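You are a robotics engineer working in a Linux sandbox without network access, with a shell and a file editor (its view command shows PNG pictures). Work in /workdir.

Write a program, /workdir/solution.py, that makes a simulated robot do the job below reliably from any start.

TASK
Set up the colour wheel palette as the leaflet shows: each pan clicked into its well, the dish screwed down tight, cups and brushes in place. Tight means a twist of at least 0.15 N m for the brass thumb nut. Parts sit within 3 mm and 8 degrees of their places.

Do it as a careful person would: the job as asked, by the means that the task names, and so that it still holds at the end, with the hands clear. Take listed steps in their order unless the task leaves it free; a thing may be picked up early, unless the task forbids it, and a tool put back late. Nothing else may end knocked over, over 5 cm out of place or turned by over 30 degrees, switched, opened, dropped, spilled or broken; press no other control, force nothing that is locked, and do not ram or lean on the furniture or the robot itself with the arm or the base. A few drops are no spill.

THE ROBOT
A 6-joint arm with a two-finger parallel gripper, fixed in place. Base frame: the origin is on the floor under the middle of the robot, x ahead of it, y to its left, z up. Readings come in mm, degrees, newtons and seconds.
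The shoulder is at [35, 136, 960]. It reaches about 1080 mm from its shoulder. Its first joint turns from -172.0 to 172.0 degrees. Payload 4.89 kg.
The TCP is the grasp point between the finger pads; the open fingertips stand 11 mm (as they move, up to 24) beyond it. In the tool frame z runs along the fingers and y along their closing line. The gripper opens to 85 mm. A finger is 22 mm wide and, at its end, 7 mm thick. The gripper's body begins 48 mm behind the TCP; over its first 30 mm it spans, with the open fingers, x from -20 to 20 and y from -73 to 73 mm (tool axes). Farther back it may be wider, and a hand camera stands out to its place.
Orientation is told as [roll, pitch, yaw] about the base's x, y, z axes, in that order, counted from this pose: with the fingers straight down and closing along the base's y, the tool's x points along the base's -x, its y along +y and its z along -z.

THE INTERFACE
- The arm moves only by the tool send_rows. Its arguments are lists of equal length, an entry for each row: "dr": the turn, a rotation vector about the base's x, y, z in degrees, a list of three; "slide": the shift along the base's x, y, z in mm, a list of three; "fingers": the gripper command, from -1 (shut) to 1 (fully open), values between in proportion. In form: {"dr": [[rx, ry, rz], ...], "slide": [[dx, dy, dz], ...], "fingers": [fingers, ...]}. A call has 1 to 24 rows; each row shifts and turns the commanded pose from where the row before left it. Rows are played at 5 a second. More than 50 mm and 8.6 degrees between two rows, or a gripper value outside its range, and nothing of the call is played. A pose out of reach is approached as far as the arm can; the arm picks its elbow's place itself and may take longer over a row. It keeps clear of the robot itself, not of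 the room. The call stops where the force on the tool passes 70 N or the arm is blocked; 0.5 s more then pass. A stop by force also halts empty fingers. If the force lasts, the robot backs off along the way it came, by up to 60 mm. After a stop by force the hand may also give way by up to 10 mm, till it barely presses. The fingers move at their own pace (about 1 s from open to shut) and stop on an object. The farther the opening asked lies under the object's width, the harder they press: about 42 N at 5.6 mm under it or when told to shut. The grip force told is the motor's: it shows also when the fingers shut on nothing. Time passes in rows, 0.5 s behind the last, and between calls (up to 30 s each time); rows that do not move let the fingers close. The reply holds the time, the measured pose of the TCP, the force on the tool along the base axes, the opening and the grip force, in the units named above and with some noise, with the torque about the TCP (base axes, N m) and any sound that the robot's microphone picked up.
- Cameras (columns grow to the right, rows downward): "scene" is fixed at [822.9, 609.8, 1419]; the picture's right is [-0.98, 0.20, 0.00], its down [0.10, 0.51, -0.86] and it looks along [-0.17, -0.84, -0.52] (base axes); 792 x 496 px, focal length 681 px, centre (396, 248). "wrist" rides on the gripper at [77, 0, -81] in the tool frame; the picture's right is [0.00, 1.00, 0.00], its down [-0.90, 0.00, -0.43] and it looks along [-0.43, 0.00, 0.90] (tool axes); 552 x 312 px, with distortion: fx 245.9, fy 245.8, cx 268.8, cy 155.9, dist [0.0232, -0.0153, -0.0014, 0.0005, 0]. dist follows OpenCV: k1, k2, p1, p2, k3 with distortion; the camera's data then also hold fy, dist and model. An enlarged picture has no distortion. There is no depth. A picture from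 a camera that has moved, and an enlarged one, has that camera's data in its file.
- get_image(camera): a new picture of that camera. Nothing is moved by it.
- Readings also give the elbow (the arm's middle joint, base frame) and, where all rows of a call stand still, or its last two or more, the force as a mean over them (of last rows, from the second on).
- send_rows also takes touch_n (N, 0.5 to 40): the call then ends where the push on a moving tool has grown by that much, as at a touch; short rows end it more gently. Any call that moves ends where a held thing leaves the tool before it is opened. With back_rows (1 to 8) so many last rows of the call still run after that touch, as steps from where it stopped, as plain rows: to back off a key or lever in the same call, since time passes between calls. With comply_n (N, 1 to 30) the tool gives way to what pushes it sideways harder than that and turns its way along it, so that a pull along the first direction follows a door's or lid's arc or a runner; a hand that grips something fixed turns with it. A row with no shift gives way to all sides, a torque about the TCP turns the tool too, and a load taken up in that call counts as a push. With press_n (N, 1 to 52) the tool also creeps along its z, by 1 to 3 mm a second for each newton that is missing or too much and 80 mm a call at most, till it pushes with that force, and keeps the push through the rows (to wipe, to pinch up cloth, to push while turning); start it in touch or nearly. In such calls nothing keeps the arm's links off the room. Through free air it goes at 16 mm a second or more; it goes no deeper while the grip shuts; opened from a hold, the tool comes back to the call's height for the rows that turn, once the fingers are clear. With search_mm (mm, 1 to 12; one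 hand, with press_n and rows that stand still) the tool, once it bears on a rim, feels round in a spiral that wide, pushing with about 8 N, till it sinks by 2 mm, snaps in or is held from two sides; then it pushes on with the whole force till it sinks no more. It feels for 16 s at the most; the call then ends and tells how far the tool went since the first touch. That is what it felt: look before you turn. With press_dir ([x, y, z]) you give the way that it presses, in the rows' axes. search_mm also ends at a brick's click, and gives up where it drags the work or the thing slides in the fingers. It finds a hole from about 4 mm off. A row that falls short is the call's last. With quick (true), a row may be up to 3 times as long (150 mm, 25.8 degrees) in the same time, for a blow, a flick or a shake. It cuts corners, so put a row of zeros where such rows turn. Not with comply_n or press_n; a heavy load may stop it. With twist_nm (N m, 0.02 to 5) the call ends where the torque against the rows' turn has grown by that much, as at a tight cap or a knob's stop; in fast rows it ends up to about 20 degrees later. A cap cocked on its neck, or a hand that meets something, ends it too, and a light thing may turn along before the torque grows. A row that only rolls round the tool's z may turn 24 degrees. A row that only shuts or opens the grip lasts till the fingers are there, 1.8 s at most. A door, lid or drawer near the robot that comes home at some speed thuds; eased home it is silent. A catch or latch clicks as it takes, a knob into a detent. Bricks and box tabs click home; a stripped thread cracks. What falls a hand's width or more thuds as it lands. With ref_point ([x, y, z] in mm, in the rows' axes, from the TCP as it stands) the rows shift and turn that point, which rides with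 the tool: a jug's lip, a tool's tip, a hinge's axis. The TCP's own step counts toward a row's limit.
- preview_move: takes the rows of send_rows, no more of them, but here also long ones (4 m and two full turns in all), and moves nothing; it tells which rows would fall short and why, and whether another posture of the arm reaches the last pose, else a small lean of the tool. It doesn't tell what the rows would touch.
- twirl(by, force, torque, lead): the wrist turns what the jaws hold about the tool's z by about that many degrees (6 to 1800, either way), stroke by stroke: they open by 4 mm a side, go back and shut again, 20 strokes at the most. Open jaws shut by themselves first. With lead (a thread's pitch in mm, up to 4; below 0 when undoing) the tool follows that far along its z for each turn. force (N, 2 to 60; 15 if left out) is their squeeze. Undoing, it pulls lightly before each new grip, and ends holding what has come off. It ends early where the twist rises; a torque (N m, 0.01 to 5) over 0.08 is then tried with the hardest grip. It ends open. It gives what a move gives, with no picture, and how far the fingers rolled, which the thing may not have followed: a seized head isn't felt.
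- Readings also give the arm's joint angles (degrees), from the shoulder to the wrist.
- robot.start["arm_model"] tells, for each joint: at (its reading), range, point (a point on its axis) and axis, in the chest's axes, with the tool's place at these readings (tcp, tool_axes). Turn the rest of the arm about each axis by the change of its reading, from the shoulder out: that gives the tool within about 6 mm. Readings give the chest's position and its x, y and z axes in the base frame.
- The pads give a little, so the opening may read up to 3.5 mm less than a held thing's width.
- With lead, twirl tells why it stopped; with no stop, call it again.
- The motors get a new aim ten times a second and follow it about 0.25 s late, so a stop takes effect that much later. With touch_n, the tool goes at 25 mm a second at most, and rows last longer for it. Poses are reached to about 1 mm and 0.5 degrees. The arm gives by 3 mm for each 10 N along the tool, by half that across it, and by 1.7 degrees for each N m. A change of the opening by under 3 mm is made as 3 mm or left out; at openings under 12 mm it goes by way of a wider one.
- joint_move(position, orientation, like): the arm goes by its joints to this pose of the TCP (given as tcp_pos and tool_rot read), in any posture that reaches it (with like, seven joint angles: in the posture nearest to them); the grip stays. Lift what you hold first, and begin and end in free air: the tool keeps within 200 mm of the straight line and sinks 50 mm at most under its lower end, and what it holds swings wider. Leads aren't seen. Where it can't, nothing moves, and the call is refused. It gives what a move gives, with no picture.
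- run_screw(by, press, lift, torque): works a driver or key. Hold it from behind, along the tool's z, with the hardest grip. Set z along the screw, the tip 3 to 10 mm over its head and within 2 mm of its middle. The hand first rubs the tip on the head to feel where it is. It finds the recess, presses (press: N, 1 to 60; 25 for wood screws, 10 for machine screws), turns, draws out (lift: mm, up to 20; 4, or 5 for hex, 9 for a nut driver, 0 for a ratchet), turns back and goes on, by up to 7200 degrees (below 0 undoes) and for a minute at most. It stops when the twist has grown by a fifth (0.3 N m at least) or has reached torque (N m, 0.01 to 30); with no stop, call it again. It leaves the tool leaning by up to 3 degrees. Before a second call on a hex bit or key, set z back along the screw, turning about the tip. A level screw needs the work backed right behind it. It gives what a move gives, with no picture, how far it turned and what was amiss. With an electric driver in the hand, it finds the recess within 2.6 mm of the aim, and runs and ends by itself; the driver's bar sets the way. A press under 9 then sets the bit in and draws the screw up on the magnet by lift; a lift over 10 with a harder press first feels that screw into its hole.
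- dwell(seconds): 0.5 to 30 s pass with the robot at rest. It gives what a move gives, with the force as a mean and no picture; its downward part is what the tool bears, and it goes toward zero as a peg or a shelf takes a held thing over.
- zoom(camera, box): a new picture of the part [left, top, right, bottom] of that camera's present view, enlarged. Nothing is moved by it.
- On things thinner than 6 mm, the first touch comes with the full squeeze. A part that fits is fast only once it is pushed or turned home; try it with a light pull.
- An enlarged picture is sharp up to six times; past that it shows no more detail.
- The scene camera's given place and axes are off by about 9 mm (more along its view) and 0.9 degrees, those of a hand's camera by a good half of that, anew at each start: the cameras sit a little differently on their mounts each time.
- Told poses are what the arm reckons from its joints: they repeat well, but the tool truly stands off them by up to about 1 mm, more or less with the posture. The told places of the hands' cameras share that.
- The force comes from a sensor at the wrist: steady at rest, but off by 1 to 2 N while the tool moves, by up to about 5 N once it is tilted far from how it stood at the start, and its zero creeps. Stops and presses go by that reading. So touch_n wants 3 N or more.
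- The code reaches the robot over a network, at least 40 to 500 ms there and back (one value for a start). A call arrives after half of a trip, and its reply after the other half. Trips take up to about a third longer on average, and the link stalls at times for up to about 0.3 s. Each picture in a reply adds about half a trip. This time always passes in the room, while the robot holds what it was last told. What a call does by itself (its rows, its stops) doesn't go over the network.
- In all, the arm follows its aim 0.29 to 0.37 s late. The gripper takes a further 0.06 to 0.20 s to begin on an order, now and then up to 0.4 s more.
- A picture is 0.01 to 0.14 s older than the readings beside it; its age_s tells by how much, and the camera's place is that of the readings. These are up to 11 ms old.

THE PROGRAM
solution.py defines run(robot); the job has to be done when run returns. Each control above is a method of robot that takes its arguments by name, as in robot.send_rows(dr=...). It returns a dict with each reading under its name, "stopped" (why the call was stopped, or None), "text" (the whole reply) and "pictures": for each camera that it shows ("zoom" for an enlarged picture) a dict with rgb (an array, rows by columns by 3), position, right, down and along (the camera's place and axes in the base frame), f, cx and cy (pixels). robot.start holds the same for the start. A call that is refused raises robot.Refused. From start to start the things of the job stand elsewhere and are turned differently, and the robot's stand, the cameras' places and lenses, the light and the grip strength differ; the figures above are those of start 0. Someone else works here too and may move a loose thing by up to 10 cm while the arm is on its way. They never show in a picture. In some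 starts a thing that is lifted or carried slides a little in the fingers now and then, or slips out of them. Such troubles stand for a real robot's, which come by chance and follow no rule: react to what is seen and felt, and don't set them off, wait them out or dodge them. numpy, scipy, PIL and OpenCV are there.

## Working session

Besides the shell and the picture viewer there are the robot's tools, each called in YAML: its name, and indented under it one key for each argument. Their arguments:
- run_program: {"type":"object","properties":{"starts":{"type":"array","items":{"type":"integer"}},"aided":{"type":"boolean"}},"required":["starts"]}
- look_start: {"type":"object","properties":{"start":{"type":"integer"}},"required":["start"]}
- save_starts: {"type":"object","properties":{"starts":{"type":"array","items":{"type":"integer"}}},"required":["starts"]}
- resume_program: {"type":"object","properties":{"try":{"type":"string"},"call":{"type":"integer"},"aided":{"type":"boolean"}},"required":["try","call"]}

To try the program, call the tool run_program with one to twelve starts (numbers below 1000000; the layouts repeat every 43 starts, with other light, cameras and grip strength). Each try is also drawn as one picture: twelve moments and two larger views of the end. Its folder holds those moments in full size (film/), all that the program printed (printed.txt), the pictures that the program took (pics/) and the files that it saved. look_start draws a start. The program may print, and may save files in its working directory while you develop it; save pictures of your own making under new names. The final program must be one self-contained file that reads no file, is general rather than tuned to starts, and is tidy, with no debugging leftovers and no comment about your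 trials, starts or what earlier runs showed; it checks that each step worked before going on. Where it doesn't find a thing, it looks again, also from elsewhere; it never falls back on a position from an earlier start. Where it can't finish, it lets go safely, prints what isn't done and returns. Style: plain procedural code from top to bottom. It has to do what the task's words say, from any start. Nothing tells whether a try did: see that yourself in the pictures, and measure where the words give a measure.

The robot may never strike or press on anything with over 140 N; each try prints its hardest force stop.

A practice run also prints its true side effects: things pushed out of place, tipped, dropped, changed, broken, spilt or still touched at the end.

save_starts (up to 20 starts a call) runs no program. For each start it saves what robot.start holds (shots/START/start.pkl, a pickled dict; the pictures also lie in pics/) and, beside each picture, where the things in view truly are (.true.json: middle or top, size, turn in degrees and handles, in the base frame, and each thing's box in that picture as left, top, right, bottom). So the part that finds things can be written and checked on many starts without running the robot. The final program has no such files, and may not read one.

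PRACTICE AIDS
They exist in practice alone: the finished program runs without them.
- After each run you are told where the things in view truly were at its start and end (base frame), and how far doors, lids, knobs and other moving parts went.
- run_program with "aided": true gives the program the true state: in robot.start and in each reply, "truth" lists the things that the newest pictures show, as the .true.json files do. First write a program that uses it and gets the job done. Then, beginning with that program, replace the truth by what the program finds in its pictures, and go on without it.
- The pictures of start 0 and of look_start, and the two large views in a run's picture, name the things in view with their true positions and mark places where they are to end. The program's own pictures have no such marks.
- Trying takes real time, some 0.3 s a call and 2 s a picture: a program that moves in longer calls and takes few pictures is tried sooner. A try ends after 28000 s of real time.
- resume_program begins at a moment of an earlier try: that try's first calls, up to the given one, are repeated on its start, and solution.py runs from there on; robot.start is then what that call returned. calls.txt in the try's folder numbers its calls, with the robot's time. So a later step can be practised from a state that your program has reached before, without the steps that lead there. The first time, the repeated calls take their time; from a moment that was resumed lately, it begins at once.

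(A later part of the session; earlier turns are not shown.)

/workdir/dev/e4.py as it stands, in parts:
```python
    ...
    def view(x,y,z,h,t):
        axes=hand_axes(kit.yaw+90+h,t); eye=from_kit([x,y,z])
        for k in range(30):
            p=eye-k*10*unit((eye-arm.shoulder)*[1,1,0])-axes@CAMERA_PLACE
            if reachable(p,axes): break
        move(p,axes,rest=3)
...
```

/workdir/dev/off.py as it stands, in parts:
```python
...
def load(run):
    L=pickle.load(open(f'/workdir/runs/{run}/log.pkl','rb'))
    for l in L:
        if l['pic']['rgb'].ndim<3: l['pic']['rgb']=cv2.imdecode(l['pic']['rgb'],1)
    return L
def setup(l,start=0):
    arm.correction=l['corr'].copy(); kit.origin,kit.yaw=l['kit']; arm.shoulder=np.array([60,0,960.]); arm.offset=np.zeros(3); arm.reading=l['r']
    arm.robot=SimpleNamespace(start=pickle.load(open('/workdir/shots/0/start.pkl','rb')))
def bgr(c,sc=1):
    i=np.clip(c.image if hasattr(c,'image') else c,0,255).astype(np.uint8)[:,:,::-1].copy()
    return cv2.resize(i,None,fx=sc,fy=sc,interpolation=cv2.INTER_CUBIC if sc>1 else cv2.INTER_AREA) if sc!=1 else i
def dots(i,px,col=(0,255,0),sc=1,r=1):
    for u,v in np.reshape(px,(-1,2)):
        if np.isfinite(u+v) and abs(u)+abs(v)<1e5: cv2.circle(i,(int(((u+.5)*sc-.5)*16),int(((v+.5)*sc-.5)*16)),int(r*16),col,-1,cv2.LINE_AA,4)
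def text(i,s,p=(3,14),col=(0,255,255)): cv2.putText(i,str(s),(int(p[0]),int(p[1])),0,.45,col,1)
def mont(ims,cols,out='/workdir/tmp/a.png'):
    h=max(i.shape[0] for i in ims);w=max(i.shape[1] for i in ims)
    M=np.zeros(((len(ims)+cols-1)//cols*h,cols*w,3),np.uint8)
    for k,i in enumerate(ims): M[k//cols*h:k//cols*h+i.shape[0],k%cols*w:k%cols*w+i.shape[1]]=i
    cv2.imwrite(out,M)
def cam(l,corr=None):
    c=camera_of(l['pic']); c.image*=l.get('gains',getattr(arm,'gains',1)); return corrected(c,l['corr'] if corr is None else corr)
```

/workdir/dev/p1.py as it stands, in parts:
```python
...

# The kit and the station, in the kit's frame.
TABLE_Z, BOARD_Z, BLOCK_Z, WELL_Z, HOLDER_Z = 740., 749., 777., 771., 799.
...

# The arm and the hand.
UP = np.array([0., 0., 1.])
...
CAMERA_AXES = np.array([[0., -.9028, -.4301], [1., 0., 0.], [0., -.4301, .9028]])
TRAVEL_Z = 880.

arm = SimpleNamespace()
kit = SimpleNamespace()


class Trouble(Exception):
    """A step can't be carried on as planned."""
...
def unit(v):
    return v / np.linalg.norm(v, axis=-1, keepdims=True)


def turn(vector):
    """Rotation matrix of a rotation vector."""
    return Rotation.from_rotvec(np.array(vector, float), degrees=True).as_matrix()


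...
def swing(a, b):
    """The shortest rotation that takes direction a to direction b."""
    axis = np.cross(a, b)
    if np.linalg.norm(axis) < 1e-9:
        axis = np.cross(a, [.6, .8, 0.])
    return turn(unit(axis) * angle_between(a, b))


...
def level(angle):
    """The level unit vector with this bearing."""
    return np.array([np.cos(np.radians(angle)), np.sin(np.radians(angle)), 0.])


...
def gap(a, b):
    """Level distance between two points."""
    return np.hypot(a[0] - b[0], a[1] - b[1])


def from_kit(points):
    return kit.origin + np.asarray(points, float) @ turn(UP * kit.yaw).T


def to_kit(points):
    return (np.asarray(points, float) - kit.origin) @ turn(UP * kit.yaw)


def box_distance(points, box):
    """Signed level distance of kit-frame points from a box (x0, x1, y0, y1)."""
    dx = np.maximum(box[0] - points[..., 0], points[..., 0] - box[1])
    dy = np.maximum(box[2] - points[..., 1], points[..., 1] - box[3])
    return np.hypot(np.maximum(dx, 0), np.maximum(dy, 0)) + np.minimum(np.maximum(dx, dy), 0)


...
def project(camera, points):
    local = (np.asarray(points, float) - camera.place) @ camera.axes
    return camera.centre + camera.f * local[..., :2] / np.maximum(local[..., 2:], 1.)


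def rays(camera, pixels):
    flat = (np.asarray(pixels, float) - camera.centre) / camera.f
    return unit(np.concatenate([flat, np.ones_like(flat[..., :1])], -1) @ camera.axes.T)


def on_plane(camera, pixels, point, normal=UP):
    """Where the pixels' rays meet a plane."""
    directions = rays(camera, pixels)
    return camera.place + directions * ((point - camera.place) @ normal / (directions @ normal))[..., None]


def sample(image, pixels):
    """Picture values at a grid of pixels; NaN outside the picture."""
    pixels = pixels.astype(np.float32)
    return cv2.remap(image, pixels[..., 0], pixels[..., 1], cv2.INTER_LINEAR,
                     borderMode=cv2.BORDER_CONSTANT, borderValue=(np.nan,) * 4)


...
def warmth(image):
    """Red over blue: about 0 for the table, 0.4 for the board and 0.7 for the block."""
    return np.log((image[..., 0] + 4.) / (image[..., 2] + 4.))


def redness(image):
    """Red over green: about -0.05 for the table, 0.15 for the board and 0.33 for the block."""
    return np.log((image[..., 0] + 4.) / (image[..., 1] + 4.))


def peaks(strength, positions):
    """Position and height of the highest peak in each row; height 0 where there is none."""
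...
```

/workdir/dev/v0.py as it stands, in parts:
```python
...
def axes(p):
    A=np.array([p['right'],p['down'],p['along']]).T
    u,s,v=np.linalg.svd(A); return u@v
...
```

```bash
cd /workdir; python3 - <<'E'
s=open('/workdir/dev/p1.py').read()
a=s.index('# The kit and the station'); b=s.index('# The arm and the hand')
s=s[:a]+'''# The kit and the station, in the kit's frame; boxes are (x0, x1, y0, y1).
TABLE_Z, BOARD_Z, RACK_Z, BLOCK_Z, WELL_Z, HOLDER_Z, SHELF_Z = 740., 749., 767., 777., 771., 799., 1280.
TABLE = (-600., 600., -400., 400.)
BOARD = (-369., 369., -130., 155.)
RACK = ((240., 356., -84., -76.), (240., 356., -19., -11.))
BLOCK = (-142., 142., -102., 102.)
HOLDER = (55., 133., 57., 83.)
SHELF_Y, LEAFLET_Y, LEAFLET_HALF, LEAFLET_LEAN = 100., 178., 215., 35.
WOOD = np.array([1., .715, .475])
STUD, STUD_Z, WHEEL_RADIUS = (-40., 0.), 794.5, 75.

# The paints as the leaflet orders them, clockwise from the top, as shares of white.
PAINTS = {
    'yellow pan': (1.01, .89, .20), 'orange pan': (.98, .54, .21), 'red pan': (.81, .21, .21),
    'pink pan': (.97, .56, .78), 'purple pan': (.43, .24, .63), 'blue pan': (.22, .34, .80),
    'teal pan': (.19, .68, .74), 'green pan': (.27, .61, .27), 'beige pan': (.93, .81, .63),
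    'brown pan': (.48, .32, .24), 'grey pan': (.56, .59, .63), 'black pan': (.22, .22, .23)}
CUPS = ('rear cup', 'front cup')
BRUSHES = {'red brush': 5., 'blue brush': 4., 'green brush': 3.}

# Where the middle of each thing's top belongs; a brush's top is that of its handle.
HOMES = {name: (STUD[0] + WHEEL_RADIUS * np.sin(i * np.pi / 6), STUD[1] + WHEEL_RADIUS * np.cos(i * np.pi / 6), 788.)
         for i, name in enumerate(PAINTS)}
HOMES.update({
    'dish': (*STUD, 797.), 'nut': (*STUD, 809.), 'rear cup': (100., -4., 816.), 'front cup': (100., -66., 816.),
    'red brush': (68., 70., 877.), 'blue brush': (94., 70., 877.), 'green brush': (120., 70., 877.)})

# A thing is measured by the circle of radius edge on its top, or else by the silhouette of its
# convex parts, each a list of (depth under the top, radius). slack is the error that an edge may have.
SHAPES = {
    'pan': SimpleNamespace(radius=15., height=17., above=0., edge=13.7, slack=.4),
    'dish': SimpleNamespace(radius=43., height=20., above=0., edge=41.3, slack=.7),
    'cup': SimpleNamespace(radius=23., height=45., above=0., edge=21., slack=.6),
    'nut': SimpleNamespace(radius=14., height=27., above=0., edge=None, slack=.8,
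                           parts=([(0., 13.7), (11.5, 13.7)], [(11.5, 9.), (27., 9.)])),
    **{name: SimpleNamespace(radius=r, height=100., above=25. + 6. * r, edge=None, slack=.6,
                             parts=([(0., r), (97., r), (100., .55 * r)],)) for name, r in BRUSHES.items()}}

'''+s[b:]
s=s.replace("TRAVEL_Z = 880.\n","")
s=s.replace("kit = SimpleNamespace()\n","kit = SimpleNamespace()\nstation = SimpleNamespace()\nthings = {}\n")
s=s.replace('''def from_kit(points):
    return kit.origin + np.asarray(points, float) @ turn(UP * kit.yaw).T


def to_kit(points):
    return (np.asarray(points, float) - kit.origin) @ turn(UP * kit.yaw)
''','''def from_kit(points, frame=kit):
    return frame.origin + np.asarray(points, float) @ turn(UP * frame.yaw).T


def to_kit(points, frame=kit):
    return (np.asarray(points, float) - frame.origin) @ turn(UP * frame.yaw)


def corner_distance(a, b):
    """Signed distance from a corner's region, given those from its two square faces."""
    return np.hypot(np.maximum(a, 0.), np.maximum(b, 0.)) + np.minimum(np.maximum(a, b), 0.)
''')
s=s.replace('''    dx = np.maximum(box[0] - points[..., 0], points[..., 0] - box[1])
    dy = np.maximum(box[2] - points[..., 1], points[..., 1] - box[3])
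    return np.hypot(np.maximum(dx, 0), np.maximum(dy, 0)) + np.minimum(np.maximum(dx, dy), 0)
''','''    return corner_distance(np.maximum(box[0] - points[..., 0], points[..., 0] - box[1]),
                           np.maximum(box[2] - points[..., 1], points[..., 1] - box[3]))


def leaflet_distance(points):
    """Signed distance of kit-frame points from the leaflet and the room behind it."""
    lean = np.radians(LEAFLET_LEAN)
    before = (LEAFLET_Y - points[..., 1]) * np.cos(lean) + (points[..., 2] - TABLE_Z) * np.sin(lean)
    return corner_distance(before, abs(points[..., 0]) - LEAFLET_HALF)
''')
open('/workdir/dev/p1.py','w').write(s)
E
cat > dev/p2.py <<'E'


# ------------------------------------------------------------ seeing things

def thing_at(kind, top, axis):
    """A thing by the middle of its top and the axis that points out of it."""
    return SimpleNamespace(kind=kind, top=np.array(top, float), axis=np.array(axis, float), support=0.)


def kind_of(name):
    return name if name in SHAPES else name.split()[-1]


def middle_of(thing):
    return thing.top - thing.axis * SHAPES[thing.kind].height / 2


def spokes_of(axis, count):
    angles = np.linspace(0., 2. * np.pi, count, endpoint=False)
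    return np.c_[np.cos(angles), np.sin(angles), 0. * angles] @ swing(UP, axis).T


def polar(view, thing, radii):
    """The colours on 72 spokes round a thing's top, a row for each spoke."""
    spokes = np.roll(spokes_of(thing.axis, 216), 1, 0)
    strip = sample(view.image, project(view, thing.top + spokes[:, None] * radii[:, None]))
    return strip.reshape(72, 3, -1, 3).mean(1)


def top_edges(view, thing, search):
    """Pixels on the circle that marks the top of a pan, cup or dish."""
    radii = SHAPES[thing.kind].edge + np.arange(-search - 2., search + 2.01, .125)
    strip = polar(view, thing, radii)
    white = strip.min(2) / (strip.min(2).max(1, keepdims=True) + 20.)
    if thing.kind == 'dish':
        strength = gaussian_filter1d(white, 4., axis=1) - gaussian_filter1d(white, 12., axis=1)
    else:
        strength = 8. * gaussian_filter1d(white if thing.kind == 'pan' else -warmth(strip), 2., axis=1, order=1)
    at, height = peaks(strength[:, 16:-16], radii[16:-16])
    return project(view, thing.top + spokes_of(thing.axis, 72) * at[:, None])[height > .012]


def top_misses(view, thing, pixels):
    reach = np.linalg.norm(on_plane(view, pixels, thing.top, thing.axis) - thing.top, axis=1)
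    return reach - SHAPES[thing.kind].edge


def blobs(view, kind):
    """The outlines of the patches that have the colour of the nut or of a brush."""
    red, green, blue = np.moveaxis(np.log(cv2.GaussianBlur(view.image, (0, 0), .8) + 4.), 2, 0)
    if kind == 'nut':
        mask = np.minimum(red - .2, green) - blue > .72
    elif kind == 'red brush':
        mask = (red - np.maximum(green, blue) > .62) & (green - blue < .35)
    elif kind == 'green brush':
        mask = np.minimum(green - red, green - blue + .15) > .25
    else:
        mask = blue - np.maximum(red, green) > .38
    size = 2 * int(view.f / 250.) + 3
    mask = cv2.morphologyEx(mask.astype(np.uint8), cv2.MORPH_CLOSE, np.ones((size, size)))
    contours = cv2.findContours(mask, cv2.RETR_EXTERNAL, cv2.CHAIN_APPROX_NONE)[0]
    return [c[:, 0].astype(np.float32) for c in contours if cv2.contourArea(c) > 150.]


def within(view, pixels, margin=1.5):
    return ((pixels > margin) & (pixels < np.array(view.image.shape[1::-1]) - 1. - margin)).all(-1)


def silhouette_edges(view, thing):
    """Pixels round the patch of a thing's colour that lies where the thing is expected."""
    height = SHAPES[thing.kind].height
    spine = project(view, thing.top - np.linspace(.1, .9, 9)[:, None] * height * thing.axis)
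    near = 12. * view.f / np.linalg.norm(thing.top - view.place)
    pixels, best = np.zeros((0, 2)), 0.
    for blob in blobs(view, thing.kind):
        score = sum(np.clip(near + cv2.pointPolygonTest(blob, tuple(p), True), 0., near) for p in spine)
        if score > best:
            pixels, best = blob[within(view, blob)], score
    return pixels[::len(pixels) // 200 + 1]


def silhouette_misses(view, thing, pixels):
    """How far the pixels' rays pass outside a thing."""
    sight = rays(view, pixels)
    slant = sight @ thing.axis
    along = unit(thing.axis + 1e-6 - slant[:, None] * sight)
    offset = view.place - thing.top
    ahead, aside = along @ offset, abs(np.cross(sight, along) @ offset)
    angles = np.radians(np.arange(0., 181., 5.))
    lean = np.sqrt(np.maximum(1. - slant ** 2, 0.))[:, None] * np.cos(angles)
    reach = ahead[:, None] * np.cos(angles) + aside[:, None] * np.sin(angles)
    return np.min([(reach - np.max([radius * np.sqrt(1. - lean ** 2) - depth * lean for depth, radius in part], 0)).max(1)
                   for part in SHAPES[thing.kind].parts], 0)


def free_moves(axis):
    """All shifts, and the turns that tilt an axis, as rows of (shift, turn)."""
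    return np.r_[np.eye(6)[:3], np.c_[np.zeros((2, 3)), swing(UP, axis).T[:2]]]


def fit_thing(views, thing, moves, searches=(3., 1.5, 1.), stiffness=.01):
    """Fit a thing to pictures by the given moves. Its support is the share of its edge that fits."""
    shape = SHAPES[thing.kind]
    miss = top_misses if shape.edge else silhouette_misses

    def placed(values):
        change = values @ moves
        return thing_at(thing.kind, thing.top + change[:3], turn(change[3:]) @ thing.axis)

    def misses(values):
        guess = placed(values)
        return np.concatenate([miss(v, guess, e) for v, e in zip(views, edges)] + [stiffness * values])

    values = np.zeros(len(moves))
    edges = None if shape.edge else [silhouette_edges(view, thing) for view in views]
    for search in searches:
        if shape.edge:
            edges = [top_edges(view, placed(values), search) for view in views]
        if min(map(len, edges)) < 15:
            return placed(values)
        values = least_squares(misses, values, loss='cauchy', f_scale=search / 4., max_nfev=25, xtol=1e-3).x
    found = placed(values)
    fits = [np.exp(-(miss(v, found, e) / shape.slack) ** 2) for v, e in zip(views, edges)]
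    found.support = min(f.sum() / (72 if shape.edge else len(f)) for f in fits)
    return found


def ellipses(view, kind):
    """Guesses at pans, cups or dishes, from the ellipses of their size in a picture."""
    shape, guesses = SHAPES[kind], []
    tint = -warmth(view.image) if kind == 'cup' else np.log(view.image.min(2) + 20.)
    tint = cv2.GaussianBlur(tint, (0, 0), .6 * max(1., view.f / 600.))
    for limit in np.arange(.1, .7, .08) if kind == 'cup' else np.arange(5.5, 3.6, -.09):
        for contour in cv2.findContours((tint < limit).astype(np.uint8), cv2.RETR_LIST, cv2.CHAIN_APPROX_NONE)[0]:
            if len(contour) < 40 or cv2.contourArea(contour) < .88 * cv2.contourArea(cv2.convexHull(contour)):
                continue
            ray = unit(rays(view, contour[:, 0]).mean(0))
            if ray[2] > -.3:
                continue
            distance = (BOARD_Z + shape.height + 10. - view.place[2]) / ray[2]
            across = swing(UP, -ray)[:, :2]
            flat = (on_plane(view, contour[:, 0], view.place + ray * distance, ray) - view.place) @ across
            middle, sizes, angle = cv2.fitEllipse(flat.astype(np.float32))
            small, large = np.array(sizes) / 2 + .5 * distance / view.f
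            if not (.7 < large / shape.edge < 1.4 and small > .35 * large):
                continue
            top, axis = ray * distance + across @ middle, UP
            if kind != 'dish':
                top *= shape.edge / large
                sideways = across @ level(angle)[:2] * np.sqrt(max(1. - (small / large) ** 2, 0.))
                axis = unit(-ray * small / large + sideways * np.sign(sideways[2]))
            if all(np.linalg.norm(view.place + top - g.top) > .3 * shape.edge for g in guesses):
                guesses.append(thing_at(kind, view.place + top, axis))
    return guesses


def paint_of(view, pan, tolerance):
    """The name of the pan with this paint in a white rim, if there is one."""
    inside = polar(view, pan, np.linspace(3., 11., 9)).reshape(-1, 3)
    ring = polar(view, pan, np.linspace(13.8, 15.3, 7))
    if not np.isfinite(ring).all():
        return None
    white = np.median(ring[np.arange(len(ring)), ring.min(2).argmax(1)], axis=0) + .1
    paint = np.median(inside, axis=0)
    errors = np.linalg.norm(np.array(list(PAINTS.values())) - paint / white, axis=1)
    even = np.percentile(abs(inside - paint).max(1), 70) < .2 * white[1]
    if errors.min() < tolerance and abs(warmth(white)) < .35 and even:
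        return list(PAINTS)[errors.argmin()]
    return None


def nut_guess(view, blob):
    """The nut, if this patch of brass can be it and has no pan's white rim."""
    flat = on_plane(view, blob, UP * (BOARD_Z + 18.))
    sight = flat.mean(0) - view.place
    scale = view.f / (sight @ view.axes[:, 2])
    if not 400. < cv2.contourArea(flat[:, :2].astype(np.float32)) * -unit(sight)[2] < 1400.:
        return None
    outside = cv2.fillPoly(np.ones(view.image.shape[:2], np.uint8), [blob.astype(np.int32)], 0)
    away = cv2.distanceTransform(outside, cv2.DIST_L2, 3) / scale
    white = view.image.min(2)
    if np.percentile(white[(away > 0.) & (away < 1.5)], 70) > 1.15 * np.percentile(white[(away > 3.) & (away < 6.)], 70):
        return None
    return thing_at('nut', flat.mean(0) + UP * 9., UP)


def brush_guess(view, blob, kind):
    """A lying brush, if this patch can be its handle and ferrule and bristles follow at one end."""
    flat = on_plane(view, blob, UP * (BOARD_Z + 12.))
    axis = np.linalg.svd(flat - flat.mean(0), full_matrices=False)[2][0]
    along, across = flat @ axis, flat @ np.cross(UP, axis)
    if not (80. < np.ptp(along) < 130. and np.ptp(across) < 24.):
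        return None
    middle = flat.mean(0) + axis * ((along.min() + along.max()) / 2 - along.mean())
    for way in (axis, -axis):
        beyond = np.array([[8., 12., 16., 20., 24.], [30., 31.5, 33., 34.5, 36.]]) + 50.
        points = middle + beyond[..., None] * way * np.ptp(along) / 100.
        ferrule, bristles = np.median(redness(sample(view.image, project(view, points))), axis=1)
        if bristles > .33 and bristles - ferrule > .18:
            return thing_at(kind, middle + 50. * way, way)
    return None


def on_station(thing):
    """Whether a thing can really be there, and isn't a print on the leaflet."""
    middle = to_kit(middle_of(thing), station)
    return (TABLE_Z - 15. < middle[2] < HOLDER_Z + 35. and box_distance(middle, TABLE) < 0.
            and leaflet_distance(to_kit(thing.top, station)) > -6.)


def spot(view, kind):
    """The things of a kind in a picture, as (name, thing); a cup has no name of its own."""
    found = []
    if not SHAPES[kind].edge:
        for blob in blobs(view, kind):
            if within(view, blob).all() and rays(view, blob)[:, 2].max() < -.3:
                found.append((kind, nut_guess(view, blob) if kind == 'nut' else brush_guess(view, blob, kind)))
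        return [(name, thing) for name, thing in found if thing and on_station(thing)]
    for guess in ellipses(view, kind):
        if not on_station(guess) or (kind == 'pan' and not paint_of(view, guess, .3)):
            continue
        thing = fit_thing([view], guess, free_moves(guess.axis), (8., 4., 2., 1.5) if kind == 'dish' else (2., 1.))
        name = paint_of(view, thing, .2) if kind == 'pan' else kind
        if name and thing.support > (.65 if kind == 'pan' else .5) and on_station(thing):
            found.append((name, thing))
    return sorted(found, key=lambda pair: -pair[1].support)
E
cat >> dev/off.py <<'E'
def truth(s):
    import json
    d=json.load(open(f'/workdir/shots/{s}/pics/000_scene.true.json')); return d if isinstance(d,list) else d['things']
def overlay(i,v,t,sc=1,col=(0,255,0)):
    sh=SHAPES[t.kind]; sp=spokes_of(t.axis,36)
    rings=[(0,sh.edge)] if sh.edge else [r for p in sh.parts for r in p]
    for d,r in rings: dots(i,project(v,t.top-d*t.axis+sp*r),col,sc,.8)
E
cat > tmp/t14.py <<'E'
exec(open('dev/off.py').read())
import os,time,json,collections
cal=pickle.load(open('tmp/cal.pkl','rb')); out=[]
for n in cal:
    L=load(n); setup(L[0]); arm.correction,arm.gains,kit.origin,kit.yaw=cal[n]; station.origin,station.yaw=kit.origin,kit.yaw; t=time.time(); S=collections.defaultdict(list)
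    for k,l in enumerate(L):
        if k==0: continue
        v=cam(l,arm.correction)
        for kind in SHAPES:
            for name,th in spot(v,kind): S[name].append((k,th))
    rep=[]
    for name in list(PAINTS)+['dish','nut','cup']+list(BRUSHES):
        P=np.array([to_kit(t.top) for k,t in S[name]]).reshape(-1,3); m=np.median(P,0) if len(P) else 0
        far=[(k,to_kit(t.top).round().tolist()) for k,t in S[name] if gap(to_kit(t.top),m)>18] if name!='cup' else []
        if name=='cup': rep.append(str(collections.Counter(tuple((p[:2]/40).round().astype(int).tolist()) for p in P).values())[11:])
        else: rep.append(f"{name[:4]}{len({k for k,t in S[name]})}"+(str(far) if far else ''))
    print(n[9:],round(time.time()-t,1),*rep)
E
python3 tmp/t14.py
```

```text
12 10.2 yell4 oran3 red 1 pink5 purp4 blue3 teal5 gree2 beig2 brow3 grey5 blac3 dish2 nut6 ([4, 5]) red 1 blue2 gree2
14 11.1 yell5 oran5 red 4 pink3 purp4 blue7 teal4 gree4 beig3 brow4 grey4 blac7 dish1 nut4[(48, [-266.0, -149.0, 776.0])] ([7, 4]) red 1 blue2 gree2
15 8.3 yell4 oran4 red 2 pink1 purp4 blue3 teal4 gree4 beig3 brow3 grey8 blac2 dish0 nut5 ([4, 1, 1]) red 1 blue2 gree2
2 9.7 yell2 oran4 red 4 pink3 purp3 blue5 teal6 gree4 beig10 brow2 grey5 blac5 dish1 nut9 ([7, 4]) red 1 blue2 gree3
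22 9.2 yell2 oran4 red 2 pink2 purp4 blue6 teal4 gree3 beig1 brow5 grey6 blac2 dish2 nut5 ([6, 5]) red 1 blue3 gree3
23 10.0 yell8 oran2 red 1 pink6 purp4 blue4 teal3 gree5 beig4 brow5 grey8 blac8 dish1 nut4 ([3, 5]) red 1 blue2 gree2
24 9.5 yell1 oran2 red 3 pink3 purp5 blue5 teal4 gree3 beig6 brow5 grey4 blac5 dish1 nut4 ([3, 3]) red 1 blue3 gree3
25 10.0 yell6 oran1 red 2 pink0 purp4 blue3 teal5 gree3 beig4 brow10 grey5 blac7 dish2 nut7 ([10, 5]) red 1 blue2 gree2
29 10.4 yell6 oran4 red 2 pink8 purp5 blue4 teal6 gree5 beig5 brow4[(19, [-256.0, -47.0, 764.0]), (19, [-257.0, -47.0, 764.0]), (19, [-256.0, -47.0, 764.0]), (19, [-256.0, -47.0, 764.0]), (19, [-256.0, -47.0, 764.0])] grey2 blac6 dish1 nut8[(41, [-246.0, -130.0, 776.0])] ([10, 4]) red 1 blue2 gree2
4 10.6 yell5 oran6 red 4 pink6 purp14 blue4 teal5 gree2 beig4 brow7 grey5 blac6 dish1 nut8 ([3, 6]) red 1 blue3 gree2
```

```bash
cd /workdir; cat > tmp/t18.py <<'E'
exec(open('dev/off.py').read())
cal=pickle.load(open('tmp/cal.pkl','rb')); ims=[]
for s,ks in (('29',[19,41]),('14',[48]),('15',[29,30,31,32]),('25',[38,39,40]),('24',[29,31])):
    n='011_start'+s
    L=load(n); setup(L[0]); arm.correction,arm.gains,kit.origin,kit.yaw=cal[n]; station.origin,station.yaw=kit.origin,kit.yaw
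    for k in ks:
        v=cam(L[k],arm.correction); i=bgr(v,.9); text(i,f'{s}:{k}')
        for kind in SHAPES:
            for name,th in spot(v,kind): overlay(i,v,th,.9); text(i,f'{name} {th.support:.2f}',project(v,th.top)*.9)
        ims.append(i)
mont(ims,4)
E
python3 tmp/t18.py
```

```text
(no output)
```

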